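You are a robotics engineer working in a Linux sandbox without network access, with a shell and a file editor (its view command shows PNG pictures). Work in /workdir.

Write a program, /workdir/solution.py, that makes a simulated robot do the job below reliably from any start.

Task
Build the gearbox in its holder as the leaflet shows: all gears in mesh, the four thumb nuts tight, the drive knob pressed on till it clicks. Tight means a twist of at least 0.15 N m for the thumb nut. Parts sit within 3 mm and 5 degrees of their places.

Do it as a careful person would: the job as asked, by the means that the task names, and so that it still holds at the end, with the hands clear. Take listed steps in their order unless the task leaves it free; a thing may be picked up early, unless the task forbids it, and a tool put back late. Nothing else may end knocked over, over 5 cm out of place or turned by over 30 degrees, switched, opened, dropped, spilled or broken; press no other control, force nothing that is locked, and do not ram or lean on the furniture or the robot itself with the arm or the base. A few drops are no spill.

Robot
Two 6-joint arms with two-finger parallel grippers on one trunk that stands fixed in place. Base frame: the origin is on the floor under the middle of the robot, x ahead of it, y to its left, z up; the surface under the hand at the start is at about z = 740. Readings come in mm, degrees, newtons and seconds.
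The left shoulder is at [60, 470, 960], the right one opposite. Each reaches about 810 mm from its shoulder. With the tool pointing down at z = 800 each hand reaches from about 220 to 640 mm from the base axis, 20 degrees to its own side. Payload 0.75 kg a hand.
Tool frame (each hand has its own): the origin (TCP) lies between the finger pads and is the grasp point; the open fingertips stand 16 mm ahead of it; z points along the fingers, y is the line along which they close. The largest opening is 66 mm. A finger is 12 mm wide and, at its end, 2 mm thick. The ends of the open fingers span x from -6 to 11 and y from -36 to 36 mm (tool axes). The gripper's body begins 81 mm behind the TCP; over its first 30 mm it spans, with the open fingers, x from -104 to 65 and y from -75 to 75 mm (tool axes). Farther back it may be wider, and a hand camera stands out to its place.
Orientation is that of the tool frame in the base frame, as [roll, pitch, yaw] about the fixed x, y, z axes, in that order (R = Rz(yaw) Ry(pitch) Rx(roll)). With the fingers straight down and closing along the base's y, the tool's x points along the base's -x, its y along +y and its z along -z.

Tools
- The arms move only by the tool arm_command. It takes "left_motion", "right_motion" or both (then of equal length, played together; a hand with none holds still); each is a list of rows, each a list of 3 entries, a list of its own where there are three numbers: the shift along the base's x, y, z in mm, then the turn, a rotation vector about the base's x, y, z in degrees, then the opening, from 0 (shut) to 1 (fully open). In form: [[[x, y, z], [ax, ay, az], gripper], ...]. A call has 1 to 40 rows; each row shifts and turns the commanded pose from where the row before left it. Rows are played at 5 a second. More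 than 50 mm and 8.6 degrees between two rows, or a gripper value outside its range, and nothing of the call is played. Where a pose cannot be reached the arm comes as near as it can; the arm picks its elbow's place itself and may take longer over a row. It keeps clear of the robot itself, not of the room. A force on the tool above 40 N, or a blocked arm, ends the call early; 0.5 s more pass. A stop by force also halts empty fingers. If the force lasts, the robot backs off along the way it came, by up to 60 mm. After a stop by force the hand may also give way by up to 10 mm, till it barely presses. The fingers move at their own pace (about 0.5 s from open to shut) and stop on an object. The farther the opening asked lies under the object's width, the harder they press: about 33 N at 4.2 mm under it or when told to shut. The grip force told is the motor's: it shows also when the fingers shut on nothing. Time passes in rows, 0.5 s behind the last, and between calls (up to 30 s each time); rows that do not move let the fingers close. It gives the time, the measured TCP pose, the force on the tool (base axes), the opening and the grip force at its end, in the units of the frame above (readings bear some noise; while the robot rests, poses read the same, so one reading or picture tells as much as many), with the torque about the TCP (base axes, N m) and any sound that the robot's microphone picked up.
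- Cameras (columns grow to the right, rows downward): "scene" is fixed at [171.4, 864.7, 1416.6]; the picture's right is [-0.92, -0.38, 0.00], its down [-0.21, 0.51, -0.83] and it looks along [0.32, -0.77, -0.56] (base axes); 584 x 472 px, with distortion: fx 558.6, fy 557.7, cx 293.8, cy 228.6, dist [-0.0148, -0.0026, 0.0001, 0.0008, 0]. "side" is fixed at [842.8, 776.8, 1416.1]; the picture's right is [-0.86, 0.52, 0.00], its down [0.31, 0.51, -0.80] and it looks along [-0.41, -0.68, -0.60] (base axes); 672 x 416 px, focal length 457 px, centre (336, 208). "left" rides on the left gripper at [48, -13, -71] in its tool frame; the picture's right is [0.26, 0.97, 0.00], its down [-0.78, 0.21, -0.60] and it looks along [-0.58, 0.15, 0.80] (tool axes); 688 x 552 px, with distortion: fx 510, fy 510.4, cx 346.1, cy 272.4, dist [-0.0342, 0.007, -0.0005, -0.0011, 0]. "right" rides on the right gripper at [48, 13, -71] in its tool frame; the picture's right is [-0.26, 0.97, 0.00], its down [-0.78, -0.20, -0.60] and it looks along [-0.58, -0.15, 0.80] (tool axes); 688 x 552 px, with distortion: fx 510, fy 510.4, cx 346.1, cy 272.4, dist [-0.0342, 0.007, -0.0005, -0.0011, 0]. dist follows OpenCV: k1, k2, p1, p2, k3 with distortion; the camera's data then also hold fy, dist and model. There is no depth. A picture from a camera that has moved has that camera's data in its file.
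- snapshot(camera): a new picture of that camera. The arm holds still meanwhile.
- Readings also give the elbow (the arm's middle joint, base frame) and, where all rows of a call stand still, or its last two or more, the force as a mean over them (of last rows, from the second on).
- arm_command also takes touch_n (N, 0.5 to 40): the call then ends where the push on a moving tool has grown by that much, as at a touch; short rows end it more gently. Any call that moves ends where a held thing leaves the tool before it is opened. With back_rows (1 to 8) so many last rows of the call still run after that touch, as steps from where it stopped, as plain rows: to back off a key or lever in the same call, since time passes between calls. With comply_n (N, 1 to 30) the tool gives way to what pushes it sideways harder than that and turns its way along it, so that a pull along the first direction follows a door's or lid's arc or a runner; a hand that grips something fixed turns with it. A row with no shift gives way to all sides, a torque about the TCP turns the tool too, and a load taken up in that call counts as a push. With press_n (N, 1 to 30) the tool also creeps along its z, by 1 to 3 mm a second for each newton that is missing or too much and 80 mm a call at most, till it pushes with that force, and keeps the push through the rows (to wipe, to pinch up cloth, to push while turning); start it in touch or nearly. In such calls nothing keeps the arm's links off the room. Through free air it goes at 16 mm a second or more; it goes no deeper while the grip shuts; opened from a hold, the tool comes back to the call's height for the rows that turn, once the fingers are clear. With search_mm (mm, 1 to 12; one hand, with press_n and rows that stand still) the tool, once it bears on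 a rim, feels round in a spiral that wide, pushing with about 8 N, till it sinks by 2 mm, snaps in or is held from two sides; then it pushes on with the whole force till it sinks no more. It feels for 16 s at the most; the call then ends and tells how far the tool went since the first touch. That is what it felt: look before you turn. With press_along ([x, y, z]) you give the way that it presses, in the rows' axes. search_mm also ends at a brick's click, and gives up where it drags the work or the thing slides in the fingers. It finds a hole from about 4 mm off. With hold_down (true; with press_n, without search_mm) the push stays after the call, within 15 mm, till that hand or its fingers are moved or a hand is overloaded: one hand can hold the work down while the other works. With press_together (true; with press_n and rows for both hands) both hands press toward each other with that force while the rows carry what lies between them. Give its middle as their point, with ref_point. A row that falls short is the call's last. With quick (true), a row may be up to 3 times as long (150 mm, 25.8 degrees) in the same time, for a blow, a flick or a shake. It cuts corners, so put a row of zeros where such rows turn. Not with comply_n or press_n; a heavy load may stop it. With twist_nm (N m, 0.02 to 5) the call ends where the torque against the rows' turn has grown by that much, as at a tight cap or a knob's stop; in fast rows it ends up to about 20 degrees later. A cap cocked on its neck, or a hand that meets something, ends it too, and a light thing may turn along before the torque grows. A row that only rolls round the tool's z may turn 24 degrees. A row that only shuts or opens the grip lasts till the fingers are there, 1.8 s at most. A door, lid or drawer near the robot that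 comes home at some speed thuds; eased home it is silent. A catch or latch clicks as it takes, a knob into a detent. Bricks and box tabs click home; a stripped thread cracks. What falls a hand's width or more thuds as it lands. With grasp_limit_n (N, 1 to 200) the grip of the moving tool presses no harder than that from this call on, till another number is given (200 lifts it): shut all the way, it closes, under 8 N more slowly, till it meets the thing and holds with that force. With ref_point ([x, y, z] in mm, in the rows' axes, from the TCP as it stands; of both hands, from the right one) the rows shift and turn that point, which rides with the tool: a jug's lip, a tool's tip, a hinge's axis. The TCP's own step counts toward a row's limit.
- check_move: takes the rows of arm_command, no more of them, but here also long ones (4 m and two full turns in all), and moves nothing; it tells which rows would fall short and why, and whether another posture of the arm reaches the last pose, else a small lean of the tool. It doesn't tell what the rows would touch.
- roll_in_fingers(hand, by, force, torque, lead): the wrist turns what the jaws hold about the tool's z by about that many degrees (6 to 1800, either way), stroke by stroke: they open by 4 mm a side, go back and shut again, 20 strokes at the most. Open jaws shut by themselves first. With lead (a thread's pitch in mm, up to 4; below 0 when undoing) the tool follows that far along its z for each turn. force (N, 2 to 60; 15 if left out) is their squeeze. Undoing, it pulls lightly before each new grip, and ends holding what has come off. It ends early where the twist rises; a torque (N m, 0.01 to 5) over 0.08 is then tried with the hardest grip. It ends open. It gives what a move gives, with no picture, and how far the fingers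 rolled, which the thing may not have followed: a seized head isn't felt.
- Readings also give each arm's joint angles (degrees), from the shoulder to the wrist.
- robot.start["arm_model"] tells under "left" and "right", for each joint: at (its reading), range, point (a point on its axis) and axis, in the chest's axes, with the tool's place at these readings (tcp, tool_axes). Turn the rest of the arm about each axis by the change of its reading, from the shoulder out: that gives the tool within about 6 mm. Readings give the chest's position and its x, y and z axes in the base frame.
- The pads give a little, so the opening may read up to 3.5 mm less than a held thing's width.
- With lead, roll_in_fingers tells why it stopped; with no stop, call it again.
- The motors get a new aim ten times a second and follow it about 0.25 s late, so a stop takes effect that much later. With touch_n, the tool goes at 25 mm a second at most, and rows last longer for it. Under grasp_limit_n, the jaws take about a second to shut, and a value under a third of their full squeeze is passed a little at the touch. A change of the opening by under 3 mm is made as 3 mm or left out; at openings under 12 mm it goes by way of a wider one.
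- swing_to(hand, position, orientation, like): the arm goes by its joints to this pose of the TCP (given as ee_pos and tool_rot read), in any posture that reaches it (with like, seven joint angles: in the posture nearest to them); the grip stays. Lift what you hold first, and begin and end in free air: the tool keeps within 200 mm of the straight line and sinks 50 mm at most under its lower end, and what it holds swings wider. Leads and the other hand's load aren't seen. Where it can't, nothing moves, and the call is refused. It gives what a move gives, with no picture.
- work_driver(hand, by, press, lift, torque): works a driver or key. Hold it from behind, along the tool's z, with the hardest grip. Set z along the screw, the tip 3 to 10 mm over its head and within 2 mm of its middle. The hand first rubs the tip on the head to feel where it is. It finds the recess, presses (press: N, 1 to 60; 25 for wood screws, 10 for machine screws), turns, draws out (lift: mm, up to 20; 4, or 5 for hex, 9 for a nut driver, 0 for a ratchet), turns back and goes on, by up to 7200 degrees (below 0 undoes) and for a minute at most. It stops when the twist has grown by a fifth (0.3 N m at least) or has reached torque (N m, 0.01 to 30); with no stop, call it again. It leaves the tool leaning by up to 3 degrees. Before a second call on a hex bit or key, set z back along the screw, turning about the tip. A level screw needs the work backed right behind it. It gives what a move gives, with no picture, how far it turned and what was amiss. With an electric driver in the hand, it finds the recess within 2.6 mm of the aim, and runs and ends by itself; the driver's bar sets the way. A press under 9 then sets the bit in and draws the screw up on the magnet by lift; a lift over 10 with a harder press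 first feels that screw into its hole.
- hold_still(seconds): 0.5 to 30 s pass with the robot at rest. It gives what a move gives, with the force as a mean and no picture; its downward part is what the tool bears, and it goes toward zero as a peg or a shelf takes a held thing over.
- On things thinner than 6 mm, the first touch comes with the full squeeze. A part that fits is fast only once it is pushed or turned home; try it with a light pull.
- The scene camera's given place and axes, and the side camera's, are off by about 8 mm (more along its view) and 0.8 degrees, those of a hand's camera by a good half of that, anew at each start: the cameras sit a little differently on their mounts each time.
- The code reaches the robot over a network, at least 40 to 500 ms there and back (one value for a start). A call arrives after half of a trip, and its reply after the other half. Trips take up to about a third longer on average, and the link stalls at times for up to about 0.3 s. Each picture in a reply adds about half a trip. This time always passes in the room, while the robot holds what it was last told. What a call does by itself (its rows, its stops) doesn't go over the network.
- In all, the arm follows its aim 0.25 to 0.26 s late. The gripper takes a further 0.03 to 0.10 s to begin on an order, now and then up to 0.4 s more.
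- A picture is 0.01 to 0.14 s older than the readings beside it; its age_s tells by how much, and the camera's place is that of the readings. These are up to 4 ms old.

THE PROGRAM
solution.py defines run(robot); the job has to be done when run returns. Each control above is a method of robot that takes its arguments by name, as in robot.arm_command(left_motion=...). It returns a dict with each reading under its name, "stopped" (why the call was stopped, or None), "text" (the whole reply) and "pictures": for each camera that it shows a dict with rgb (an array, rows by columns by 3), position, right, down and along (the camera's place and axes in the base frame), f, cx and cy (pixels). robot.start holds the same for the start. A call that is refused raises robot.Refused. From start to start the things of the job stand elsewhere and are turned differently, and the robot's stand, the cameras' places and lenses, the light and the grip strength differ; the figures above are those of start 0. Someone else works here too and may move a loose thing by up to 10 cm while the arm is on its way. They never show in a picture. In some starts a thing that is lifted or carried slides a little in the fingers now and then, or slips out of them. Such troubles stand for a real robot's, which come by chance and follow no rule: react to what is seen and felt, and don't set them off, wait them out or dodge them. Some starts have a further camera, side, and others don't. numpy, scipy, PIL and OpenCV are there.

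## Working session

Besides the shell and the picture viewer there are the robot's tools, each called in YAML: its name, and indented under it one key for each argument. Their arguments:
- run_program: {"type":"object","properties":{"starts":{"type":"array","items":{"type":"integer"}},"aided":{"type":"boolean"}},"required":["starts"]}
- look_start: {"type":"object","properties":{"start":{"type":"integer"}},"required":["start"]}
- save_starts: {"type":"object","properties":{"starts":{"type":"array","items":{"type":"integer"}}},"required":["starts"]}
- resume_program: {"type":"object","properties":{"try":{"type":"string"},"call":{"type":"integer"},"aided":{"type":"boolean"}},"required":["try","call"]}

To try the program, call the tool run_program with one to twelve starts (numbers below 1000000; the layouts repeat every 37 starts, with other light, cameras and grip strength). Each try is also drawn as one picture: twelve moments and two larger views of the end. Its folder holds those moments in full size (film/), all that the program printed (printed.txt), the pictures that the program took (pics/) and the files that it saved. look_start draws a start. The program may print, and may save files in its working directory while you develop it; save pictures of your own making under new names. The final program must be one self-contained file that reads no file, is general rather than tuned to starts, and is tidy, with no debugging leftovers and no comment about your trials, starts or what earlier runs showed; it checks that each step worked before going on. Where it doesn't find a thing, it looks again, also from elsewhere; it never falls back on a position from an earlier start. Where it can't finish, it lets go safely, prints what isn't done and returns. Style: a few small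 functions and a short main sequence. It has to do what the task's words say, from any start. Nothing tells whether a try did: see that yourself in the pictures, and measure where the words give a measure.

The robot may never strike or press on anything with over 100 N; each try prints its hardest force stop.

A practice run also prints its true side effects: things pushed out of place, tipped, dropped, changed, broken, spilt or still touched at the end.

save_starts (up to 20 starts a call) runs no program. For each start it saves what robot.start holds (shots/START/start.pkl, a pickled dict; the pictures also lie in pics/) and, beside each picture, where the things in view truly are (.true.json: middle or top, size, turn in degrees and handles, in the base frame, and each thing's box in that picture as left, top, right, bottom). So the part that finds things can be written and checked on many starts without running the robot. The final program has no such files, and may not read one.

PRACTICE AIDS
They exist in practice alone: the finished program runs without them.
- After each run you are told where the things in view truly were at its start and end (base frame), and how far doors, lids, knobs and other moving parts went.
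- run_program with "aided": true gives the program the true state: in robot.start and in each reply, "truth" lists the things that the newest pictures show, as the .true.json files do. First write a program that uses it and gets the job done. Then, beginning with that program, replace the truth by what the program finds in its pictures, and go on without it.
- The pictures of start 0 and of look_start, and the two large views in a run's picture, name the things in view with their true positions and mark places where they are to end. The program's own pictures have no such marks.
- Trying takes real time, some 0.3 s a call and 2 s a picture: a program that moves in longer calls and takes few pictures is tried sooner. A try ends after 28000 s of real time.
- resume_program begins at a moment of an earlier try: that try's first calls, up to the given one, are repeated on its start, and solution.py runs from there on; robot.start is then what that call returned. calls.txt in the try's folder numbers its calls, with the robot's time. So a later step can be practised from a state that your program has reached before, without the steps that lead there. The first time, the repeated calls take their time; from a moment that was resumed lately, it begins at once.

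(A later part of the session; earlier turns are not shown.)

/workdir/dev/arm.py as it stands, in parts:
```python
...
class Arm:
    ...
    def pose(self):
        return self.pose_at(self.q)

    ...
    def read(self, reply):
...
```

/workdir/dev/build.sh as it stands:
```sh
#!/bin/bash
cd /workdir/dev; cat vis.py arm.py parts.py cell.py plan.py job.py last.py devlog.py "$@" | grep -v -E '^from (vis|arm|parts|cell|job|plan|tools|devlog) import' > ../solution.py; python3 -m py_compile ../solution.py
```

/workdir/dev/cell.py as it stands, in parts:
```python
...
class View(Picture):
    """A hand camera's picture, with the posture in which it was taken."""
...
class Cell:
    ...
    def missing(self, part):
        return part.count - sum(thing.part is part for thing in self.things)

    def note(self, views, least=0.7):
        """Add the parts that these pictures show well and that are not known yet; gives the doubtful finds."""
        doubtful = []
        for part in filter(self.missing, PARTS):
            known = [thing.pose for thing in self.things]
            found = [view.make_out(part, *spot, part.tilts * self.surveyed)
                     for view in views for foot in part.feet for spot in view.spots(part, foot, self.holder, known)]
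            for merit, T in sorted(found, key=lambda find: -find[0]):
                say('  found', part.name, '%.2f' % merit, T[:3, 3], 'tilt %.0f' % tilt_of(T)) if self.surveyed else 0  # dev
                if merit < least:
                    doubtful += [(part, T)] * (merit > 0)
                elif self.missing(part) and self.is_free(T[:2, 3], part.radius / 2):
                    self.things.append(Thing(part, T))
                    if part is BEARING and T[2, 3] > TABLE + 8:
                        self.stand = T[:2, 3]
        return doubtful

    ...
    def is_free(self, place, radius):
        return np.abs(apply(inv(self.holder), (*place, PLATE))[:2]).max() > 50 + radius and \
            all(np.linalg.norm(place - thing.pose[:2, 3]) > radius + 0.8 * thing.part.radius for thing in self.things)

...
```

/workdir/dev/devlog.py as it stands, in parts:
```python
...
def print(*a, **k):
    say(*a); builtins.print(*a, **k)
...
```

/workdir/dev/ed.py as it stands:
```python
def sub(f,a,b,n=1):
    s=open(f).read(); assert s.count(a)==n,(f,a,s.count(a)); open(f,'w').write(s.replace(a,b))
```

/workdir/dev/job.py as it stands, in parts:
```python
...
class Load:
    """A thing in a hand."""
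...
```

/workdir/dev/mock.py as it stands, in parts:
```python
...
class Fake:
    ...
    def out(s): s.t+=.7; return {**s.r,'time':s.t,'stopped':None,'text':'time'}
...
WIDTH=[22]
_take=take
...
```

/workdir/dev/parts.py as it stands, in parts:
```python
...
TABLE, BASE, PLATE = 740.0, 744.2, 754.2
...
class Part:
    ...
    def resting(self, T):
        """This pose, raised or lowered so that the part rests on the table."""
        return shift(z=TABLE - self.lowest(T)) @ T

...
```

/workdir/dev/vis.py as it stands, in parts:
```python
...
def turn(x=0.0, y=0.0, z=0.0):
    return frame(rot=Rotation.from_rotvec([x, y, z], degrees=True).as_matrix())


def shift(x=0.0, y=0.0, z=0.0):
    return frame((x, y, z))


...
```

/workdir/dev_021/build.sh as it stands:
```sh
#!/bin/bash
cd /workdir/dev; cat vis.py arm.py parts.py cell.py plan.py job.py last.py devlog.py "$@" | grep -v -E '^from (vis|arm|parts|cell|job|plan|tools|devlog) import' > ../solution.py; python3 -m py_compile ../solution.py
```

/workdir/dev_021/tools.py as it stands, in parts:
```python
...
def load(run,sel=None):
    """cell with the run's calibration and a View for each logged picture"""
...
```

```bash
cd /workdir/dev; python3 - <<'EOF'
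from ed import sub
sub('cell.py','''                if merit < least:
                    doubtful += [(part, T)] * (merit > 0)
                elif self.missing(part) and self.is_free(T[:2, 3], part.radius / 2):''','''                if 0 < merit < least:
                    doubtful.append((part, T))
                elif merit > 0 and self.missing(part) and self.is_free(T[:2, 3], part.radius / 2):''')
EOF
cat tools.py | head -70; cat w4.py; cat mock.py
```

```text
from vis import *
import pickle
from scipy.optimize import least_squares
def campose(p):
    R=np.array([p['right'],p['down'],p['along']]).T
    U,_,V=np.linalg.svd(R); return frame(p['position'],U@V)
def toolpose(rd,h): return frame(rd[h+'_ee_pos'],Rotation.from_euler('xyz',rd[h+'_tool_rot'],degrees=True).as_matrix())
def draw(pic,items,scale=2,crop=True,pad=25,others=(),flip=True,gain=1.3):
    im=cv2.resize(np.clip(pic.rgb*float(gain),0,255).astype(np.uint8),None,fx=scale,fy=scale,interpolation=cv2.INTER_CUBIC); A=[]
    for k,(sh,T) in enumerate(items):
        _,P,uv,n=pic.outline(sh,T,[it for j,it in enumerate(items) if j!=k]+list(others))
        if not len(uv): continue
        off,st=pic.find_edges(uv,n,2); A.append(uv)
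        for (u,v),o,s in zip(uv,off,st):
            cv2.circle(im,(int(((u+.5)*scale-.5)*16),int(((v+.5)*scale-.5)*16)),14,(0,255,0) if abs(o)<1 and s>2.5 else (255,0,255),-1,cv2.LINE_AA,4)
    if crop and A:
        A=np.vstack(A); a=np.maximum(A.min(0)-pad,0)*scale; b=(A.max(0)+pad)*scale
        im=im[int(a[1]):int(b[1]),int(a[0]):int(b[0])]
    return np.ascontiguousarray(im[::-1,::-1] if flip else im)
def montage(ims,name,cols=3,cell=(520,420),labels=None):
    rows=(len(ims)+cols-1)//cols; W=np.zeros((rows*cell[1],cols*cell[0],3),np.uint8)
    for i,im in enumerate(ims):
        s=min(cell[0]/im.shape[1],cell[1]/im.shape[0]); im=cv2.resize(im,None,fx=s,fy=s,interpolation=cv2.INTER_AREA if s<1 else cv2.INTER_CUBIC)[:cell[1],:cell[0]].copy()
        if labels: cv2.putText(im,str(labels[i]),(3,16),0,.5,(255,255,255),1,cv2.LINE_AA)
        W[(i//cols)*cell[1]:(i//cols)*cell[1]+im.shape[0],(i%cols)*cell[0]:(i%cols)*cell[0]+im.shape[1]]=im
    cv2.imwrite('/workdir/pics/'+name+'.png',W[...,::-1])
def fitshape(make,par,free,views,reaches=(4,3,2,2),spread=(20,20,20,5,5,5),verbose=True):
    """views: list of [pic,T,others]; Gauss-Newton over shape parameters and poses"""
    par=dict(par)
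    for reach in reaches:
        sh=make(**par); S=[make(**{**par,k:par[k]+.01}) for k in free]; n=len(free)
        H=np.eye(n)/4.; b=np.zeros(n); keep=[]
        for v in views:
            pic,T,oth=v
            T,share,_=pic.fit(sh,T,spread,oth,(reach,)); v[1]=T
            idx,P,uv,nr=pic.outline(sh,T,oth)
            if len(idx)<12: continue
            off,st=pic.find_edges(uv,nr,reach); w=np.clip((st-1.5)/5,0,1)/(1+(off/(.25*reach+.1))**2)
            eye=inv(T)[:3,3]
            Js=np.array([((pic.project(apply(T,s.samples(eye)[0][idx]))-uv)*nr).sum(1)/.01 for s in S]).T
            Jp=np.array([((pic.project(apply(T@untwist(e*.01),P))-uv)*nr).sum(1)/.01 for e in np.eye(6)]).T
            A=Jp.T@(Jp*w[:,None])+np.diag(1/np.square(spread)); B=Jp.T@(Js*w[:,None]); r=Jp.T@(w*off)
            H+=Js.T@(Js*w[:,None])-B.T@np.linalg.solve(A,B); b+=Js.T@(w*off)-B.T@np.linalg.solve(A,r); keep.append((v,A,B,r,share))
        d=np.linalg.solve(H,b)
        for k,x in zip(free,d): par[k]+=x
        for v,A,B,r,_ in keep: v[1]=v[1]@untwist(np.linalg.solve(A,r-B@d))
    if verbose: print({k:f'{par[k]:.2f}±{s:.2f}' for k,s in zip(free,np.sqrt(np.diag(np.linalg.inv(H))))},'share',np.round([k[4] for k in keep],2) if len(keep)<16 else np.round(np.percentile([k[4] for k in keep],[0,25,50,100]),2))
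    return par

def load(run,sel=None):
    """cell with the run's calibration and a View for each logged picture"""
    import cell as C
    D=pickle.load(open(f'/workdir/runs/{run}/log.pkl','rb'))
    class Rb: start=pickle.load(open('/workdir/shots/0/start.pkl','rb'))
    c=C.Cell(Rb); c.holder=D['holder']; A={a.name:a for a in c.arms}
    for h,e in D['cal'].items(): A[h].set_errors(np.r_[e[0],e[1],np.zeros(5)] if len(e)==2 else e)
    if run in('011_start0','011_start21'):
        x=pickle.load(open('k5.pkl','rb'))[run[-1]=='1']; A['left'].set_errors(x[4:21]); A['right'].set_errors(x[22:39]); c.holder=shift(*x[:3])@turn(z=x[3])
    V=[]
    for i,l in enumerate(D['log']):
        if sel is not None and i not in sel: V.append(None); continue
        if l['pic']['rgb'].ndim<3: l['pic']['rgb']=cv2.imdecode(l['pic']['rgb'],1)
        a=A[l['cam']]; a.q=l['q']; a.width=l['width']; a.look=lambda l=l:l['pic']
        v=C.View(a); v.tag=l['tag']; v.log=l; V.append(v)
    return c,V,D
np.set_printoptions(suppress=True,precision=2,linewidth=170)
def show(v,gain=1.3): return np.clip(v.rgb[::-1,::-1]*gain,0,255).astype(np.uint8)

def shape_of(d):
    s=Shape(); s.__dict__.update(d); return s
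from tools import *
from cell import *
import sys,time
names=sys.argv[1].split(','); off=int(sys.argv[2]); ims=[];lab=[]
for s in eval(sys.argv[3]) if len(sys.argv)>3 else (0,1,8,9,20,22,25,29,30,32):
    run=f'026_start{s}'; D=pickle.load(open(f'/workdir/runs/{run}/log.pkl','rb'))
    N=[n for n in D['notes'] if any(n[0].startswith(k) for k in names)]
    c,V,D=load(run,[n[1]+off for n in N])
    for n,first,p,h,lean in N:
        v=V[first+off]; part=next(q for q in PARTS if q.name==n)
        S=sorted(v.spots(part,TABLE,c.holder,[]),key=lambda m:np.linalg.norm(m[0][:2]-p[:2]))
        if not S: print(s,n,first,'no spot'); continue
        t=time.time(); m,T=v.make_out(part,*S[0],part.tilts)
        print(s,n[:6],first,'merit %.2f tilt %.0f'%(m,tilt_of(T)),' '.join('%.0f:%.2f'%(tilt_of(f[0]),f[1]) for f in v.finds),'%.1fs'%(time.time()-t))
        ims.append(draw(v,[(part.shape,inv(v.camera)@T)],3,pad=10,others=[v.fingers])); lab.append(f'{s} {first} {m:.2f} t{tilt_of(T):.0f}')
montage(ims,'a',6,(290,270),lab)
import sys
exec(open('../solution.py').read())
import os; os.chdir('/tmp')
class Fake:
    class Refused(Exception): pass
    def __init__(s):
        s.start=pickle.load(open('/workdir/shots/%s/start.pkl'%sys.argv[2],'rb')); s.r=dict(s.start); s.t=0; s.A={n:Arm(s,n) for n in('left','right')}
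        s.cmd={n:a.command for n,a in s.A.items()}
    def follow(s,n):
        a=s.A[n]; aim=solve_joints(inv(shift(*a.shoulder))@s.cmd[n])[0]
        for _ in range(2):
            mid=aim-(a.aim_for(a.q,np.zeros(6))-a.q); band=a.aim_for(a.q,np.ones(6))-a.at_ease(); a.q=np.clip(a.q,mid-band,mid+band)
        T=a.motor_pose(a.q); q=a.q*a.signs
        s.r.update({n+'_ee_pos':T[:3,3].tolist(),n+'_tool_rot':Rotation.from_matrix(T[:3,:3]).as_euler('xyz',degrees=True).tolist(),n+'_joint angles':[q[0],q[1],0,*q[2:]]})
    def out(s): s.t+=.7; return {**s.r,'time':s.t,'stopped':None,'text':'time'}
    def swing_to(s,hand,position,orientation,like):
        s.cmd[hand]=frame(position,Rotation.from_euler('xyz',orientation,degrees=True).as_matrix()); s.follow(hand); return s.out()
    def arm_command(s,left_motion=None,right_motion=None,**o):
        n='left' if left_motion else 'right'; rows=left_motion or right_motion; assert len(rows)<=40
        for p,r,g in rows:
            assert np.linalg.norm(p)<=50*(1+2*o.get('quick',0)) and np.linalg.norm(r)<=8.6*(1+2*o.get('quick',0))
            s.cmd[n]=frame(s.cmd[n][:3,3]+np.round(p,1),(turn(*np.round(r,2))@s.cmd[n])[:3,:3]); s.follow(n); s.t+=.2; s.r[n+'_width']=max(g*66,WIDTH[0])
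        return s.out()
    def snapshot(s,camera):
        a=s.A[camera]; C=a.motor_pose(a.q)@a.given_mount
        return {'pictures':{camera:{**s.start['pictures'][camera],'position':C[:3,3],'right':C[:3,0],'down':C[:3,1],'along':C[:3,2]}}}
WIDTH=[22]
_take=take
def take(cell,arm,thing,goals):
    WIDTH[0]=thing.part.width; return _take(cell,arm,thing,goals)
Picture.fit=lambda s,shape,T,*a,**k:(T,.9,np.eye(6))
View.match=lambda s,shape,G,*a:(G[0],.9,1)
_r=restore
def restore(robot,run,name):
    c=_r(robot,run,name)
    for a in c.arms: a.read(robot.start); a.aim=a.at_ease(); a.anchored=False; a.side=1 if a.name=='left' else -1
    return c
_s=Arm.sink
def sink(s,depth,toward=None,push=0):
    if push: s.heard.append('snap'); return False
    if np.random.rand()<.15: return False
    return _s(s,depth,toward,push)
Arm.sink=sink
twist_felt=lambda arm: .3*(np.random.rand()<.3)
_t=turn_nut
turn_nut=lambda *a,**k: _t(*a,**k) or True
def survey(c):
    d=restore(c.arms[0].robot,sys.argv[1],'survey'); c.__dict__.update(d.__dict__)
run(Fake())
```

```bash
cd /workdir/dev; cat > w7.py <<'EOF'
from tools import *
import cell as C, sys, time
from cell import *
C.say=lambda *a:None
for run in sys.argv[1:]:
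    c,V,D=load(run,range(18)); t=time.time()
    old=pickle.loads(pickle.load(open(f'/workdir/runs/{run}/marks.pkl','rb'))['survey'])['things']
    d=c.note(V[:18]); out=[]
    for n,T,b in old:
        m=[t for t in c.things if t.part.name==n and np.linalg.norm(t.pose[:3,3]-T[:3,3])<5]
        if not m: out.append((n,T[:2,3].round(),'doubt' if any(p.name==n and np.linalg.norm(U[:2,3]-T[:2,3])<8 for p,U in d) else 'LOST'))
    print(run,len(c.things),len(d),out,'%.0fs'%(time.time()-t),flush=True)
EOF
R=$(cd ../runs; ls -d 025_*); A=$(echo "$R" | head -6); B=$(echo "$R" | tail -6)
python3 w7.py $A > o1.txt 2>&1 & python3 w7.py $B > o2.txt 2>&1; wait; cat o1.txt o2.txt
./build.sh exp20.py
cat > mock2.py <<'EOF'
src=open('mock.py').read().replace('run(Fake())','')
exec(src)
def seek(cell,arm,thing):
    p=thing.part
    if getattr(thing,'n',0)==0:
        thing.pose=p.resting(shift(*thing.pose[:2,3],TABLE)@turn(z=np.random.rand()*360)@turn(y=np.random.choice(p.tilts)))
    else: thing.pose=last_goal[0]
    thing.n=1
last_goal=[None]
def take(cell,arm,thing,goals):
    WIDTH[0]=thing.part.girth if thing.has_fallen else thing.part.width; l,g=_take(cell,arm,thing,goals); last_goal[0]=g
    if not thing.has_fallen and not getattr(thing,'n',0): WIDTH[0]=0
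    return l,g
_f=Load.feel
View.match_fallen=lambda s,part,G,*a:(G[0],.9,1)
run(Fake())
EOF
timeout 250 python3 mock2.py 021_start3 3 2>&1 | tail -20
```

```text
025_start19 18 11 [] 31s
025_start20 18 13 [] 14s
025_start22 18 13 [] 20s
025_start23 18 11 [] 19s
025_start24 18 7 [] 14s
025_start25 18 10 [] 21s
025_start26 18 4 [] 13s
025_start29 18 8 [] 29s
025_start30 18 7 [] 12s
025_start32 18 8 [] 28s
025_start33 18 10 [] 21s
025_start34 18 15 [] 17s
== result output carrier 3 picks  
== result drive knob 1 picks  
== result middle carrier 1 picks  
== result thumb nut 1 picks  
== result planet gear 2 picks  
== result sun gear 1 picks  
```

```bash
cd /workdir/dev; ./build.sh exp20.py
```

```text
(no output)
```

run_program:
  starts: [0,2,5,7,10,13,17,20,22,26]

```text
start 0: the program ran to its end; ended at 491 s after 264 calls; force stops 0; side effects: none; picture: runs/028_start0/film.png
truly, at the start (base frame, mm): output carrier middle [517.0, 428.0, 763.0], turned 114.0 degrees; middle carrier middle [524.0, 273.0, 764.0], turned 29.0 degrees; sun gear middle [545.0, -71.0, 766.0], turned -147.0 degrees; ring gear middle [414.0, 352.0, 755.0], turned -90.0 degrees; planet gear middle [535.0, -428.0, 750.0], turned -25.0 degrees; planet gear middle [599.0, -173.0, 750.0], turned -41.0 degrees; planet gear middle [352.0, 66.0, 750.0], turned 163.0 degrees; ring gear middle [653.0, 385.0, 755.0], turned 166.0 degrees; planet gear middle [505.0, -281.0, 750.0], turned 76.0 degrees; planet gear middle [406.0, 45.0, 750.0], turned -159.0 degrees; planet gear middle [353.0, -17.0, 750.0], turned 97.0 degrees; gearbox cover middle [647.0, -388.0, 753.0], turned -33.0 degrees; ball bearing middle [343.0, -316.0, 759.0], turned -95.0 degrees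; thumb nut middle [432.0, 127.0, 747.0], turned -91.0 degrees; thumb nut middle [406.0, 271.0, 747.0], turned 74.0 degrees; thumb nut middle [427.0, -81.0, 747.0], turned -84.0 degrees
truly, at the end (base frame, mm): output carrier middle [500.0, 431.0, 763.0], turned 114.0 degrees; middle carrier middle [339.0, -106.0, 764.0], turned -21.0 degrees; sun gear middle [463.0, -155.0, 766.0], turned -148.0 degrees; ring gear middle [414.0, 352.0, 755.0], turned -90.0 degrees; planet gear middle [535.0, -428.0, 750.0], turned -25.0 degrees; planet gear middle [600.0, -170.0, 750.0], turned -37.0 degrees; planet gear middle [352.0, 66.0, 750.0], turned 163.0 degrees; ring gear middle [653.0, 385.0, 755.0], turned 166.0 degrees; planet gear middle [514.0, -196.0, 750.0], turned 64.0 degrees; planet gear middle [406.0, 45.0, 750.0], turned -159.0 degrees; planet gear middle [353.0, -17.0, 750.0], turned 97.0 degrees; gearbox cover middle [647.0, -388.0, 753.0], turned -33.0 degrees; ball bearing middle [343.0, -316.0, 759.0], turned -95.0 degrees; thumb nut middle [432.0, 127.0, 747.0], turned -91.0 degrees; thumb nut middle [406.0, 271.0, 747.0], turned 74.0 degrees; thumb nut middle [487.0, -74.0, 747.0], turned 102.0 degrees
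== result output carrier 0 picks  
== result planet gear 0 picks  
== result sun gear 0 picks  
== result middle carrier 1 picks  
== result drive knob 0 picks  
== result thumb nut 3 picks

start 2: the program ran to its end; ended at 515 s after 256 calls; force stops 0; side effects: none; picture: runs/028_start2/film.png
truly, at the start (base frame, mm): output carrier middle [291.0, 203.0, 763.0], turned -96.0 degrees; middle carrier middle [400.0, 289.0, 764.0], turned 160.0 degrees; sun gear middle [598.0, 294.0, 766.0], turned -117.0 degrees; ring gear middle [415.0, 574.0, 755.0], turned 110.0 degrees; planet gear middle [579.0, 93.0, 750.0], turned 98.0 degrees; planet gear middle [329.0, -231.0, 750.0], turned 91.0 degrees; planet gear middle [259.0, -1.0, 750.0], turned 13.0 degrees; ring gear middle [455.0, 445.0, 755.0], turned -174.0 degrees; planet gear middle [314.0, -68.0, 750.0], turned -114.0 degrees; planet gear middle [351.0, -307.0, 750.0], turned -137.0 degrees; planet gear middle [558.0, -123.0, 750.0], turned -124.0 degrees; gearbox cover middle [470.0, -17.0, 753.0], turned -32.0 degrees; ball bearing middle [371.0, -145.0, 759.0], turned -100.0 degrees; thumb nut middle [321.0, 0.0, 747.0], turned -106.0 degrees; thumb nut middle [598.0, 201.0, 747.0], turned -162.0 degrees; thumb nut middle [375.0, 69.0, 747.0], turned 32.0 degrees
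truly, at the end (base frame, mm): output carrier middle [271.0, 215.0, 763.0], turned -93.0 degrees; middle carrier middle [350.0, 248.0, 764.0], turned -70.0 degrees; sun gear middle [445.0, 252.0, 766.0], turned -76.0 degrees; ring gear middle [415.0, 574.0, 755.0], turned 110.0 degrees; planet gear middle [579.0, 93.0, 750.0], turned 98.0 degrees; planet gear middle [309.0, -273.0, 750.0], turned 91.0 degrees; planet gear middle [259.0, -1.0, 750.0], turned 13.0 degrees; ring gear middle [455.0, 445.0, 755.0], turned -174.0 degrees; planet gear middle [314.0, -68.0, 750.0], turned -114.0 degrees; planet gear middle [351.0, -307.0, 750.0], turned -137.0 degrees; planet gear middle [558.0, -123.0, 750.0], turned -124.0 degrees; gearbox cover middle [470.0, -17.0, 753.0], turned -32.0 degrees; ball bearing middle [371.0, -145.0, 759.0], turned -100.0 degrees; thumb nut middle [321.0, 0.0, 747.0], turned -106.0 degrees; thumb nut middle [598.0, 201.0, 747.0], turned -162.0 degrees; thumb nut middle [375.0, 69.0, 747.0], turned 32.0 degrees
== result middle carrier 0 picks  
== result drive knob 0 picks  
== result output carrier 0 picks  
== result planet gear 0 picks  
== result sun gear 2 picks  
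== result thumb nut 2 picks

start 5: the program ran to its end; ended at 686 s after 304 calls; force stops 0; side effects: none; picture: runs/028_start5/film.png
truly, at the start (base frame, mm): output carrier middle [433.0, 257.0, 763.0], turned -59.0 degrees; middle carrier middle [323.0, 228.0, 764.0], turned -3.0 degrees; sun gear middle [478.0, 423.0, 766.0], turned -72.0 degrees; ring gear middle [317.0, 401.0, 755.0], turned -75.0 degrees; planet gear middle [329.0, 148.0, 750.0], turned 46.0 degrees; planet gear middle [389.0, -76.0, 750.0], turned 51.0 degrees; planet gear middle [344.0, 67.0, 750.0], turned 130.0 degrees; ring gear middle [591.0, 297.0, 755.0], turned 120.0 degrees; planet gear middle [576.0, -51.0, 750.0], turned 39.0 degrees; planet gear middle [310.0, -215.0, 750.0], turned 47.0 degrees; planet gear middle [336.0, -137.0, 750.0], turned 165.0 degrees; gearbox cover middle [520.0, -149.0, 753.0], turned -19.0 degrees; ball bearing middle [411.0, -375.0, 759.0], turned -110.0 degrees; thumb nut middle [490.0, 178.0, 747.0], turned 128.0 degrees; thumb nut middle [272.0, 160.0, 747.0], turned -113.0 degrees; thumb nut middle [361.0, -6.0, 747.0], turned -4.0 degrees
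truly, at the end (base frame, mm): output carrier middle [399.0, 197.0, 763.0], turned -58.0 degrees; middle carrier middle [294.0, 255.0, 764.0], turned -4.0 degrees; sun gear middle [325.0, -11.0, 766.0], turned 17.0 degrees; ring gear middle [317.0, 401.0, 755.0], turned -75.0 degrees; planet gear middle [329.0, 148.0, 750.0], turned 46.0 degrees; planet gear middle [389.0, -76.0, 750.0], turned 51.0 degrees; planet gear middle [344.0, 67.0, 750.0], turned 130.0 degrees; ring gear middle [591.0, 297.0, 755.0], turned 120.0 degrees; planet gear middle [572.0, -59.0, 750.0], turned 39.0 degrees; planet gear middle [310.0, -215.0, 750.0], turned 47.0 degrees; planet gear middle [340.0, -140.0, 750.0], turned 174.0 degrees; gearbox cover middle [520.0, -149.0, 753.0], turned -19.0 degrees; ball bearing middle [411.0, -375.0, 759.0], turned -110.0 degrees; thumb nut middle [490.0, 178.0, 747.0], turned 128.0 degrees; thumb nut middle [272.0, 160.0, 747.0], turned -113.0 degrees; thumb nut middle [410.0, -193.0, 747.0], turned -74.0 degrees
== result drive knob 2 picks  
== result middle carrier 0 picks  
== result thumb nut 1 picks  
== result sun gear 2 picks  
== result output carrier 1 picks  
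== result planet gear 0 picks

start 7: the program ran to its end; ended at 1002 s after 412 calls; force stops 0; side effects: none; picture: runs/028_start7/film.png
truly, at the start (base frame, mm): output carrier middle [299.0, 286.0, 763.0], turned 106.0 degrees; middle carrier middle [495.0, 218.0, 764.0], turned -93.0 degrees; sun gear middle [411.0, 222.0, 766.0], turned -9.0 degrees; ring gear middle [329.0, 455.0, 755.0], turned -4.0 degrees; planet gear middle [547.0, 96.0, 750.0], turned 40.0 degrees; planet gear middle [325.0, -19.0, 750.0], turned -102.0 degrees; planet gear middle [275.0, -313.0, 750.0], turned -113.0 degrees; ring gear middle [488.0, 514.0, 755.0], turned 32.0 degrees; planet gear middle [379.0, -11.0, 750.0], turned 173.0 degrees; planet gear middle [286.0, 175.0, 750.0], turned -150.0 degrees; planet gear middle [298.0, -74.0, 750.0], turned -96.0 degrees; gearbox cover middle [402.0, -99.0, 753.0], turned 174.0 degrees; ball bearing middle [304.0, -171.0, 759.0], turned -108.0 degrees; thumb nut middle [471.0, -19.0, 747.0], turned 85.0 degrees; thumb nut middle [238.0, 19.0, 747.0], turned -113.0 degrees; thumb nut middle [213.0, 219.0, 747.0], turned 56.0 degrees
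truly, at the end (base frame, mm): output carrier middle [450.0, 343.0, 763.0], turned 151.0 degrees; middle carrier middle [503.0, -64.0, 764.0], turned -89.0 degrees; sun gear middle [504.0, 357.0, 766.0], turned 50.0 degrees; ring gear middle [329.0, 455.0, 755.0], turned -4.0 degrees; planet gear middle [547.0, 96.0, 750.0], turned 40.0 degrees; planet gear middle [335.0, -287.0, 750.0], turned -179.0 degrees; planet gear middle [275.0, -313.0, 750.0], turned -113.0 degrees; ring gear middle [488.0, 514.0, 755.0], turned 32.0 degrees; planet gear middle [379.0, -11.0, 750.0], turned 173.0 degrees; planet gear middle [286.0, 175.0, 750.0], turned -150.0 degrees; planet gear middle [298.0, -74.0, 750.0], turned -96.0 degrees; gearbox cover middle [402.0, -99.0, 753.0], turned 174.0 degrees; ball bearing middle [304.0, -171.0, 759.0], turned -108.0 degrees; thumb nut middle [471.0, -19.0, 747.0], turned 85.0 degrees; thumb nut middle [302.0, -2.0, 747.0], turned -112.0 degrees; thumb nut middle [213.0, 219.0, 747.0], turned 56.0 degrees
sun gear: the fingers do not close on it
== result sun gear 3 picks  
== result output carrier 2 picks  
== result middle carrier 1 picks  
== result drive knob 2 picks  
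== result planet gear 2 picks  
thumb nut: the left arm does not get there
thumb nut: it is not where it was
thumb nut: it is not where it was
thumb nut: it is not where it was
== result thumb nut 3 picks  STILL FALLEN

start 10: the program ran to its end; ended at 658 s after 326 calls; force stops 0; side effects: gb sun on the floor; picture: runs/028_start10/film.png
truly, at the start (base frame, mm): output carrier middle [402.0, 231.0, 763.0], turned 97.0 degrees; middle carrier middle [489.0, 211.0, 764.0], turned -108.0 degrees; sun gear middle [298.0, 288.0, 766.0], turned -96.0 degrees; ring gear middle [392.0, 378.0, 755.0], turned 31.0 degrees; planet gear middle [690.0, -216.0, 750.0], turned 171.0 degrees; planet gear middle [435.0, -393.0, 750.0], turned 154.0 degrees; planet gear middle [414.0, 59.0, 750.0], turned 166.0 degrees; ring gear middle [539.0, 451.0, 755.0], turned -48.0 degrees; planet gear middle [597.0, 270.0, 750.0], turned 16.0 degrees; planet gear middle [358.0, 85.0, 750.0], turned 46.0 degrees; planet gear middle [346.0, -166.0, 750.0], turned 33.0 degrees; gearbox cover middle [541.0, -98.0, 753.0], turned 56.0 degrees; ball bearing middle [359.0, -275.0, 759.0], turned -105.0 degrees; thumb nut middle [383.0, -116.0, 747.0], turned 110.0 degrees; thumb nut middle [393.0, -26.0, 747.0], turned 172.0 degrees; thumb nut middle [393.0, -195.0, 747.0], turned -14.0 degrees
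truly, at the end (base frame, mm): output carrier middle [338.0, 166.0, 763.0], turned 72.0 degrees; middle carrier middle [353.0, -58.0, 764.0], turned 170.0 degrees; sun gear middle [16.0, 461.0, 26.0], turned 129.0 degrees; ring gear middle [392.0, 378.0, 755.0], turned 31.0 degrees; planet gear middle [690.0, -216.0, 750.0], turned 171.0 degrees; planet gear middle [435.0, -393.0, 750.0], turned 154.0 degrees; planet gear middle [414.0, 59.0, 750.0], turned 166.0 degrees; ring gear middle [539.0, 451.0, 755.0], turned -48.0 degrees; planet gear middle [597.0, 270.0, 750.0], turned 16.0 degrees; planet gear middle [350.0, 99.0, 750.0], turned 47.0 degrees; planet gear middle [346.0, -166.0, 750.0], turned 33.0 degrees; gearbox cover middle [541.0, -98.0, 753.0], turned 56.0 degrees; ball bearing middle [358.0, -275.0, 759.0], turned -106.0 degrees; thumb nut middle [383.0, -116.0, 747.0], turned 110.0 degrees; thumb nut middle [334.0, -358.0, 747.0], turned 80.0 degrees; thumb nut middle [393.0, -195.0, 747.0], turned -14.0 degrees
== result planet gear 0 picks  
== result output carrier 1 picks  
== result drive knob 2 picks  
== result thumb nut 1 picks  
== result middle carrier 1 picks  
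== result sun gear 0 picks MISSING

start 13: the program ran to its end; ended at 743 s after 407 calls; force stops 0; side effects: gb nut3 on the floor; picture: runs/028_start13/film.png
truly, at the start (base frame, mm): output carrier middle [433.0, 63.0, 763.0], turned -1.0 degrees; middle carrier middle [397.0, 408.0, 764.0], turned -178.0 degrees; sun gear middle [511.0, 424.0, 766.0], turned 90.0 degrees; ring gear middle [327.0, 501.0, 755.0], turned -95.0 degrees; planet gear middle [342.0, -22.0, 750.0], turned 32.0 degrees; planet gear middle [451.0, -19.0, 750.0], turned 162.0 degrees; planet gear middle [508.0, -114.0, 750.0], turned 99.0 degrees; ring gear middle [667.0, 446.0, 755.0], turned -81.0 degrees; planet gear middle [495.0, 249.0, 750.0], turned -164.0 degrees; planet gear middle [345.0, 98.0, 750.0], turned -100.0 degrees; planet gear middle [696.0, 123.0, 750.0], turned -63.0 degrees; gearbox cover middle [550.0, -7.0, 753.0], turned 41.0 degrees; ball bearing middle [419.0, -162.0, 759.0], turned -110.0 degrees; thumb nut middle [405.0, 183.0, 747.0], turned -48.0 degrees; thumb nut middle [436.0, 273.0, 747.0], turned 117.0 degrees; thumb nut middle [630.0, 325.0, 747.0], turned 147.0 degrees
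truly, at the end (base frame, mm): output carrier middle [340.0, 251.0, 763.0], turned -9.0 degrees; middle carrier middle [355.0, 358.0, 764.0], turned -172.0 degrees; sun gear middle [456.0, 435.0, 766.0], turned 91.0 degrees; ring gear middle [327.0, 501.0, 755.0], turned -95.0 degrees; planet gear middle [342.0, -22.0, 750.0], turned 32.0 degrees; planet gear middle [455.0, -304.0, 750.0], turned -64.0 degrees; planet gear middle [508.0, -114.0, 750.0], turned 99.0 degrees; ring gear middle [667.0, 446.0, 755.0], turned -81.0 degrees; planet gear middle [495.0, 249.0, 750.0], turned -164.0 degrees; planet gear middle [345.0, 98.0, 750.0], turned -100.0 degrees; planet gear middle [696.0, 123.0, 750.0], turned -63.0 degrees; gearbox cover middle [550.0, -7.0, 753.0], turned 41.0 degrees; ball bearing middle [419.0, -162.0, 759.0], turned -110.0 degrees; thumb nut middle [405.0, 183.0, 747.0], turned -48.0 degrees; thumb nut middle [436.0, 273.0, 747.0], turned 117.0 degrees; thumb nut middle [630.0, 325.0, 747.0], turned 147.0 degrees
== result middle carrier 1 picks  
thumb nut: there is no room to grip it
thumb nut: it is not where it was
thumb nut: it is not where it was
thumb nut: it is not where it was
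== result thumb nut 3 picks  STILL FALLEN
== result sun gear 0 picks  
== result output carrier 1 picks  
== result drive knob 2 picks  
== result planet gear 2 picks

start 17: the program ran to its end; ended at 841 s after 395 calls; force stops 0; side effects: none; picture: runs/028_start17/film.png
truly, at the start (base frame, mm): output carrier middle [361.0, 321.0, 763.0], turned -90.0 degrees; middle carrier middle [507.0, 332.0, 764.0], turned 22.0 degrees; sun gear middle [472.0, 37.0, 766.0], turned -149.0 degrees; ring gear middle [388.0, 419.0, 755.0], turned -171.0 degrees; planet gear middle [385.0, 82.0, 750.0], turned -103.0 degrees; planet gear middle [298.0, 68.0, 750.0], turned -2.0 degrees; planet gear middle [277.0, 163.0, 750.0], turned 126.0 degrees; ring gear middle [545.0, 534.0, 755.0], turned 171.0 degrees; planet gear middle [600.0, 113.0, 750.0], turned 77.0 degrees; planet gear middle [453.0, -271.0, 750.0], turned 63.0 degrees; planet gear middle [513.0, -256.0, 750.0], turned -11.0 degrees; gearbox cover middle [577.0, -2.0, 753.0], turned 43.0 degrees; ball bearing middle [299.0, -239.0, 759.0], turned -85.0 degrees; thumb nut middle [329.0, 183.0, 747.0], turned 74.0 degrees; thumb nut middle [381.0, 157.0, 747.0], turned 109.0 degrees; thumb nut middle [448.0, -28.0, 747.0], turned -67.0 degrees
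truly, at the end (base frame, mm): output carrier middle [344.0, 309.0, 763.0], turned -166.0 degrees; middle carrier middle [507.0, 332.0, 764.0], turned 22.0 degrees; sun gear middle [417.0, 71.0, 750.0], turned -110.0 degrees; ring gear middle [388.0, 419.0, 755.0], turned -171.0 degrees; planet gear middle [379.0, 83.0, 750.0], turned -97.0 degrees; planet gear middle [298.0, 68.0, 750.0], turned -2.0 degrees; planet gear middle [403.0, -70.0, 750.0], turned 155.0 degrees; ring gear middle [545.0, 534.0, 755.0], turned 171.0 degrees; planet gear middle [600.0, 113.0, 750.0], turned 77.0 degrees; planet gear middle [453.0, -271.0, 750.0], turned 63.0 degrees; planet gear middle [513.0, -256.0, 750.0], turned -11.0 degrees; gearbox cover middle [577.0, -2.0, 753.0], turned 43.0 degrees; ball bearing middle [299.0, -239.0, 759.0], turned -85.0 degrees; thumb nut middle [329.0, 183.0, 747.0], turned 74.0 degrees; thumb nut middle [381.0, 157.0, 747.0], turned 109.0 degrees; thumb nut middle [448.0, -28.0, 747.0], turned -67.0 degrees
== result output carrier 0 picks  
== result thumb nut 2 picks  
== result drive knob 2 picks  
== result planet gear 1 picks  
sun gear: the right arm does not get there
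sun gear: the right arm does not get there
sun gear: the right arm does not get there
sun gear: the right arm does not get there
== result sun gear 3 picks  STILL FALLEN

start 20: the program ran to its end; ended at 708 s after 381 calls; force stops 0; side effects: none; picture: runs/028_start20/film.png
truly, at the start (base frame, mm): output carrier middle [441.0, 228.0, 763.0], turned 27.0 degrees; middle carrier middle [590.0, 276.0, 764.0], turned 64.0 degrees; sun gear middle [343.0, 14.0, 766.0], turned -107.0 degrees; ring gear middle [313.0, 320.0, 755.0], turned -46.0 degrees; planet gear middle [487.0, -128.0, 750.0], turned 43.0 degrees; planet gear middle [265.0, 174.0, 750.0], turned -31.0 degrees; planet gear middle [321.0, -168.0, 750.0], turned -151.0 degrees; ring gear middle [466.0, 330.0, 755.0], turned 89.0 degrees; planet gear middle [301.0, 63.0, 750.0], turned 174.0 degrees; planet gear middle [560.0, -344.0, 750.0], turned 176.0 degrees; planet gear middle [609.0, -60.0, 750.0], turned 129.0 degrees; gearbox cover middle [529.0, -232.0, 753.0], turned -89.0 degrees; ball bearing middle [336.0, -252.0, 759.0], turned -104.0 degrees; thumb nut middle [324.0, 114.0, 747.0], turned 97.0 degrees; thumb nut middle [603.0, 107.0, 747.0], turned 98.0 degrees; thumb nut middle [540.0, 183.0, 747.0], turned 14.0 degrees
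truly, at the end (base frame, mm): output carrier middle [418.0, 264.0, 764.0], turned 70.0 degrees; middle carrier middle [353.0, 232.0, 764.0], turned -179.0 degrees; sun gear middle [322.0, 38.0, 766.0], turned -107.0 degrees; ring gear middle [313.0, 320.0, 755.0], turned -46.0 degrees; planet gear middle [487.0, -128.0, 750.0], turned 43.0 degrees; planet gear middle [265.0, 174.0, 750.0], turned -31.0 degrees; planet gear middle [321.0, -168.0, 750.0], turned -151.0 degrees; ring gear middle [463.0, 332.0, 755.0], turned 87.0 degrees; planet gear middle [301.0, 63.0, 750.0], turned 174.0 degrees; planet gear middle [522.0, -352.0, 750.0], turned 175.0 degrees; planet gear middle [609.0, -60.0, 750.0], turned 129.0 degrees; gearbox cover middle [529.0, -232.0, 753.0], turned -89.0 degrees; ball bearing middle [336.0, -252.0, 759.0], turned -104.0 degrees; thumb nut middle [324.0, 114.0, 747.0], turned 97.0 degrees; thumb nut middle [603.0, 107.0, 747.0], turned 98.0 degrees; thumb nut middle [467.0, 208.0, 747.0], turned -70.0 degrees
== result middle carrier 1 picks  
== result drive knob 2 picks  
thumb nut: it is not where it was
thumb nut: there is no room to grip it
thumb nut: there is no room to grip it
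thumb nut: it is not where it was
== result thumb nut 3 picks  STILL FALLEN
== result sun gear 0 picks  
== result planet gear 0 picks  
output carrier: there is no room to grip it
output carrier: there is no room to grip it
output carrier: there is no room to grip it
output carrier: there is no room to grip it
== result output carrier 3 picks  STILL FALLEN

start 22: the program ran to its end; ended at 489 s after 244 calls; force stops 0; side effects: none; picture: runs/028_start22/film.png
truly, at the start (base frame, mm): output carrier middle [405.0, 214.0, 763.0], turned -179.0 degrees; middle carrier middle [652.0, 170.0, 764.0], turned -173.0 degrees; sun gear middle [483.0, 229.0, 766.0], turned -3.0 degrees; ring gear middle [383.0, 432.0, 755.0], turned -84.0 degrees; planet gear middle [375.0, 116.0, 750.0], turned -53.0 degrees; planet gear middle [671.0, -68.0, 750.0], turned -27.0 degrees; planet gear middle [343.0, -217.0, 750.0], turned -63.0 degrees; ring gear middle [671.0, 392.0, 755.0], turned -114.0 degrees; planet gear middle [367.0, 57.0, 750.0], turned 60.0 degrees; planet gear middle [330.0, -53.0, 750.0], turned -23.0 degrees; planet gear middle [560.0, -309.0, 750.0], turned -5.0 degrees; gearbox cover middle [546.0, -121.0, 753.0], turned -75.0 degrees; ball bearing middle [389.0, -340.0, 759.0], turned -67.0 degrees; thumb nut middle [549.0, 330.0, 747.0], turned -105.0 degrees; thumb nut middle [619.0, -41.0, 747.0], turned -2.0 degrees; thumb nut middle [397.0, -127.0, 747.0], turned 81.0 degrees
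truly, at the end (base frame, mm): output carrier middle [371.0, 239.0, 763.0], turned 180.0 degrees; middle carrier middle [353.0, 165.0, 764.0], turned 118.0 degrees; sun gear middle [432.0, 283.0, 766.0], turned -2.0 degrees; ring gear middle [383.0, 432.0, 755.0], turned -84.0 degrees; planet gear middle [375.0, 116.0, 750.0], turned -53.0 degrees; planet gear middle [671.0, -68.0, 750.0], turned -27.0 degrees; planet gear middle [343.0, -217.0, 750.0], turned -63.0 degrees; ring gear middle [671.0, 392.0, 755.0], turned -114.0 degrees; planet gear middle [355.0, 72.0, 750.0], turned 60.0 degrees; planet gear middle [330.0, -53.0, 750.0], turned -23.0 degrees; planet gear middle [560.0, -309.0, 750.0], turned -5.0 degrees; gearbox cover middle [546.0, -121.0, 753.0], turned -75.0 degrees; ball bearing middle [389.0, -340.0, 759.0], turned -67.0 degrees; thumb nut middle [549.0, 330.0, 747.0], turned -105.0 degrees; thumb nut middle [619.0, -41.0, 747.0], turned -2.0 degrees; thumb nut middle [397.0, -127.0, 747.0], turned 81.0 degrees
== result planet gear 0 picks  
== result thumb nut 2 picks  
== result middle carrier 1 picks  
== result sun gear 0 picks  
== result output carrier 0 picks  
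== result drive knob 0 picks

start 26: the program ran to its end; ended at 680 s after 329 calls; force stops 0; side effects: none; picture: runs/028_start26/film.png
truly, at the start (base frame, mm): output carrier middle [355.0, 126.0, 763.0], turned -66.0 degrees; middle carrier middle [397.0, 30.0, 764.0], turned -157.0 degrees; sun gear middle [384.0, -44.0, 766.0], turned 86.0 degrees; ring gear middle [468.0, 207.0, 755.0], turned -153.0 degrees; planet gear middle [403.0, -360.0, 750.0], turned -112.0 degrees; planet gear middle [642.0, -270.0, 750.0], turned 98.0 degrees; planet gear middle [355.0, -140.0, 750.0], turned -180.0 degrees; ring gear middle [613.0, 287.0, 755.0], turned -78.0 degrees; planet gear middle [553.0, 102.0, 750.0], turned -127.0 degrees; planet gear middle [416.0, -257.0, 750.0], turned -166.0 degrees; planet gear middle [434.0, -200.0, 750.0], turned -1.0 degrees; gearbox cover middle [538.0, -220.0, 753.0], turned -26.0 degrees; ball bearing middle [351.0, -436.0, 759.0], turned -82.0 degrees; thumb nut middle [349.0, -184.0, 747.0], turned 174.0 degrees; thumb nut middle [322.0, 35.0, 747.0], turned 139.0 degrees; thumb nut middle [638.0, -126.0, 747.0], turned 117.0 degrees
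truly, at the end (base frame, mm): output carrier middle [332.0, 128.0, 763.0], turned -70.0 degrees; middle carrier middle [330.0, 210.0, 764.0], turned -79.0 degrees; sun gear middle [376.0, -99.0, 766.0], turned 135.0 degrees; ring gear middle [468.0, 207.0, 755.0], turned -153.0 degrees; planet gear middle [403.0, -360.0, 750.0], turned -112.0 degrees; planet gear middle [642.0, -270.0, 750.0], turned 98.0 degrees; planet gear middle [355.0, -140.0, 750.0], turned -180.0 degrees; ring gear middle [613.0, 287.0, 755.0], turned -78.0 degrees; planet gear middle [553.0, 102.0, 750.0], turned -127.0 degrees; planet gear middle [323.0, -281.0, 750.0], turned -166.0 degrees; planet gear middle [434.0, -200.0, 750.0], turned -1.0 degrees; gearbox cover middle [538.0, -220.0, 753.0], turned -26.0 degrees; ball bearing middle [351.0, -436.0, 759.0], turned -82.0 degrees; thumb nut middle [349.0, -184.0, 747.0], turned 174.0 degrees; thumb nut middle [468.0, 63.0, 747.0], turned -138.0 degrees; thumb nut middle [638.0, -126.0, 747.0], turned 117.0 degrees
== result output carrier 1 picks  
== result middle carrier 1 picks  
== result thumb nut 2 picks  
== result planet gear 0 picks  
== result sun gear 2 picks  
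== result drive knob 2 picks
```

```bash
cd /workdir; for s in 7 17; do echo "--- $s"; awk '/== drop/{buf=""} {buf=buf"\n"$0} /STILL FALLEN/{print buf}' runs/028_start$s/log.txt | grep -v -E '^\s+\[pic|   move' | head -48 | cut -c1-200; done
```

```text
--- 7

== drop thumb nut [245.97  22.62 788.95] 45 12.263976823663372
   it is not in the fingers
  found thumb nut 1.03 [302.9   -0.06 754.13] tilt 179
  found thumb nut 0.00 [ 359.56 -116.6   739.99] tilt 0
  see fallen thumb nut [-0.89  0.86 -0.07 -0.97  0.33 12.52] share 0.94
  tip -31.6 (array([339.09, 155.36, 751.93]), 'to tilt 94', 'put lean 45 swing 108')
  grip left lean 40 swing 25 [303.82   0.77 754.19] tilt 179
   line [  51.92 -102.22] [-14.28 -19.46  -4.57] h 142.6 F 3.3
thumb nut: the left arm does not get there
  found thumb nut 0.89 [474.25 476.89 751.15] tilt 88
  found thumb nut 0.85 [479.08 -18.53 749.61] tilt 73
  found thumb nut 0.80 [470.69 471.14 751.53] tilt 92
  found thumb nut 0.64 [470.17  -9.5  753.67] tilt 102
  found thumb nut 0.00 [441.35 -61.97 739.96] tilt 0
  found thumb nut 0.70 [436.75 528.88 750.96] tilt 86
  found thumb nut 0.65 [459.27 482.79 751.34] tilt 91
  found thumb nut 0.54 [537.03 507.53 739.91] tilt 0
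  found thumb nut 0.53 [474.74 473.66 740.02] tilt 0
  found thumb nut 0.53 [310.67 422.61 739.96] tilt 0
  found thumb nut 0.00 [456.17 507.76 740.02] tilt 0
  found thumb nut 0.00 [471.79 486.09 739.97] tilt 0
  found thumb nut 0.00 [500.1  561.27 739.97] tilt 0
  found thumb nut 0.00 [489.97 473.93 740.03] tilt 0
  found thumb nut 0.00 [656.24 712.63 740.04] tilt 0
  found thumb nut 0.00 [785.4  786.94 740.01] tilt 0
  found thumb nut 0.00 [495.03 484.19 739.97] tilt 0
  found thumb nut 0.00 [359.73 424.42 739.97] tilt 0
  found thumb nut 0.00 [299.13 500.41 739.97] tilt 0
  found thumb nut 0.00 [293.76 429.03 755.39] tilt 172
  found thumb nut 0.00 [514.46 -51.23 739.9 ] tilt 0
  found thumb nut 0.00 [293.24 439.77 739.98] tilt 0
  found thumb nut 0.00 [470.29 468.17 740.01] tilt 0
  found thumb nut 0.00 [377.43 -49.31 740.03] tilt 0
  found thumb nut 0.00 [410.16 -58.64 739.98] tilt 0
  see fallen thumb nut [0. 0. 0. 0. 0. 0.] share 0.00
thumb nut: it is not where it was
  found thumb nut 0.00 [707.88 752.71 740.13] tilt 0
  found thumb nut 0.77 [470.73 471.46 751.2 ] tilt 89
  found thumb nut 0.76 [429.61 523.53 751.33] tilt 90
  found thumb nut 0.71 [373.8  494.68 751.3 ] tilt 90
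  found thumb nut 0.64 [462.93 486.05 751.64] tilt 93
  found thumb nut 0.00 [353.94 482.3  739.96] tilt 0
  found thumb nut 0.00 [497.39 486.4  739.83] tilt 0
  found thumb nut 0.00 [534.56 510.   739.94] tilt 0
  found thumb nut 0.00 [644.22 689.84 740.04] tilt 0
  see fallen thumb nut [0. 0. 0. 0. 0. 0.] share 0.00
thumb nut: it is not where it was
--- 17

== drop sun gear [463.53  35.98 811.87] 70 13.350749543881129
   it is not in the fingers
  found sun gear 0.71 [437.96  54.06 755.89] tilt 104
  see fallen sun gear [ 0.51 -0.18 -0.29 -0.51 -0.52 -2.66] share 0.58
  tip -25.7 (array([323.68,  -1.18, 740.43]), 'to tilt 8', 'put lean 55 swing 60')
  grip right lean 44 swing 97 [438.43  54.1  755.48] tilt 103
   line [103.27 -19.85] [ -5.8  -35.46  61.87] h 90.3 F 6.5
sun gear: the right arm does not get there
  found sun gear 0.85 [439.85  54.75 755.73] tilt 104
  see fallen sun gear [-1.42  2.44  0.3   1.45  1.69  3.08] share 0.58
  tip -25.5 (array([323.86,  -1.48, 740.92]), 'to tilt 10', 'put lean 55 swing 60')
  grip right lean 45 swing 98 [438.31  52.95 757.28] tilt 105
   line [141.66 -20.19] [ -2.17 -35.51  81.49] h 46.8 F 4.3
sun gear: the right arm does not get there
  found sun gear 0.73 [438.65  53.17 757.16] tilt 105
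  see fallen sun gear [1.14 3.56 1.55 0.63 0.36 0.78] share 0.69
  tip -25.1 (array([ 445.25, -196.3 ,  742.13]), 'to tilt 16', 'put lean 45 swing -64')
  grip right lean 49 swing -83 [435.55  50.62 757.71] tilt 106
   line [118.27 -24.4 ] [-36.55 -26.35 -22.54] h 57.9 F 3.8
sun gear: the right arm does not get there
  found sun gear 0.67 [438.49  55.47 757.82] tilt 106
  found sun gear 0.00 [429.87  71.23 740.04] tilt 0
  closer sun gear [438.49  55.47 757.82]
  found sun gear 0.00 [437.87  52.85 755.3 ] tilt 103
  found sun gear 0.76 [437.41  53.75 758.26] tilt 107
  found sun gear 0.70 [438.59  54.32 757.08] tilt 105
  see fallen sun gear [-0.34  2.05  0.17  2.19  0.43  3.  ] share 0.57
  tip -26.5 (array([324.08,  -1.87, 741.53]), 'to tilt 13', 'put lean 55 swing 60')
  grip right lean 45 swing 96 [436.23  52.65 759.59] tilt 108
   line [ 80.8  -19.51] [ -3.62 -23.05  44.35] h 44.5 F 2.6
sun gear: the right arm does not get there
  found sun gear 0.73 [438.94  53.9  757.1 ] tilt 105
== result sun gear 3 picks  STILL FALLEN
```

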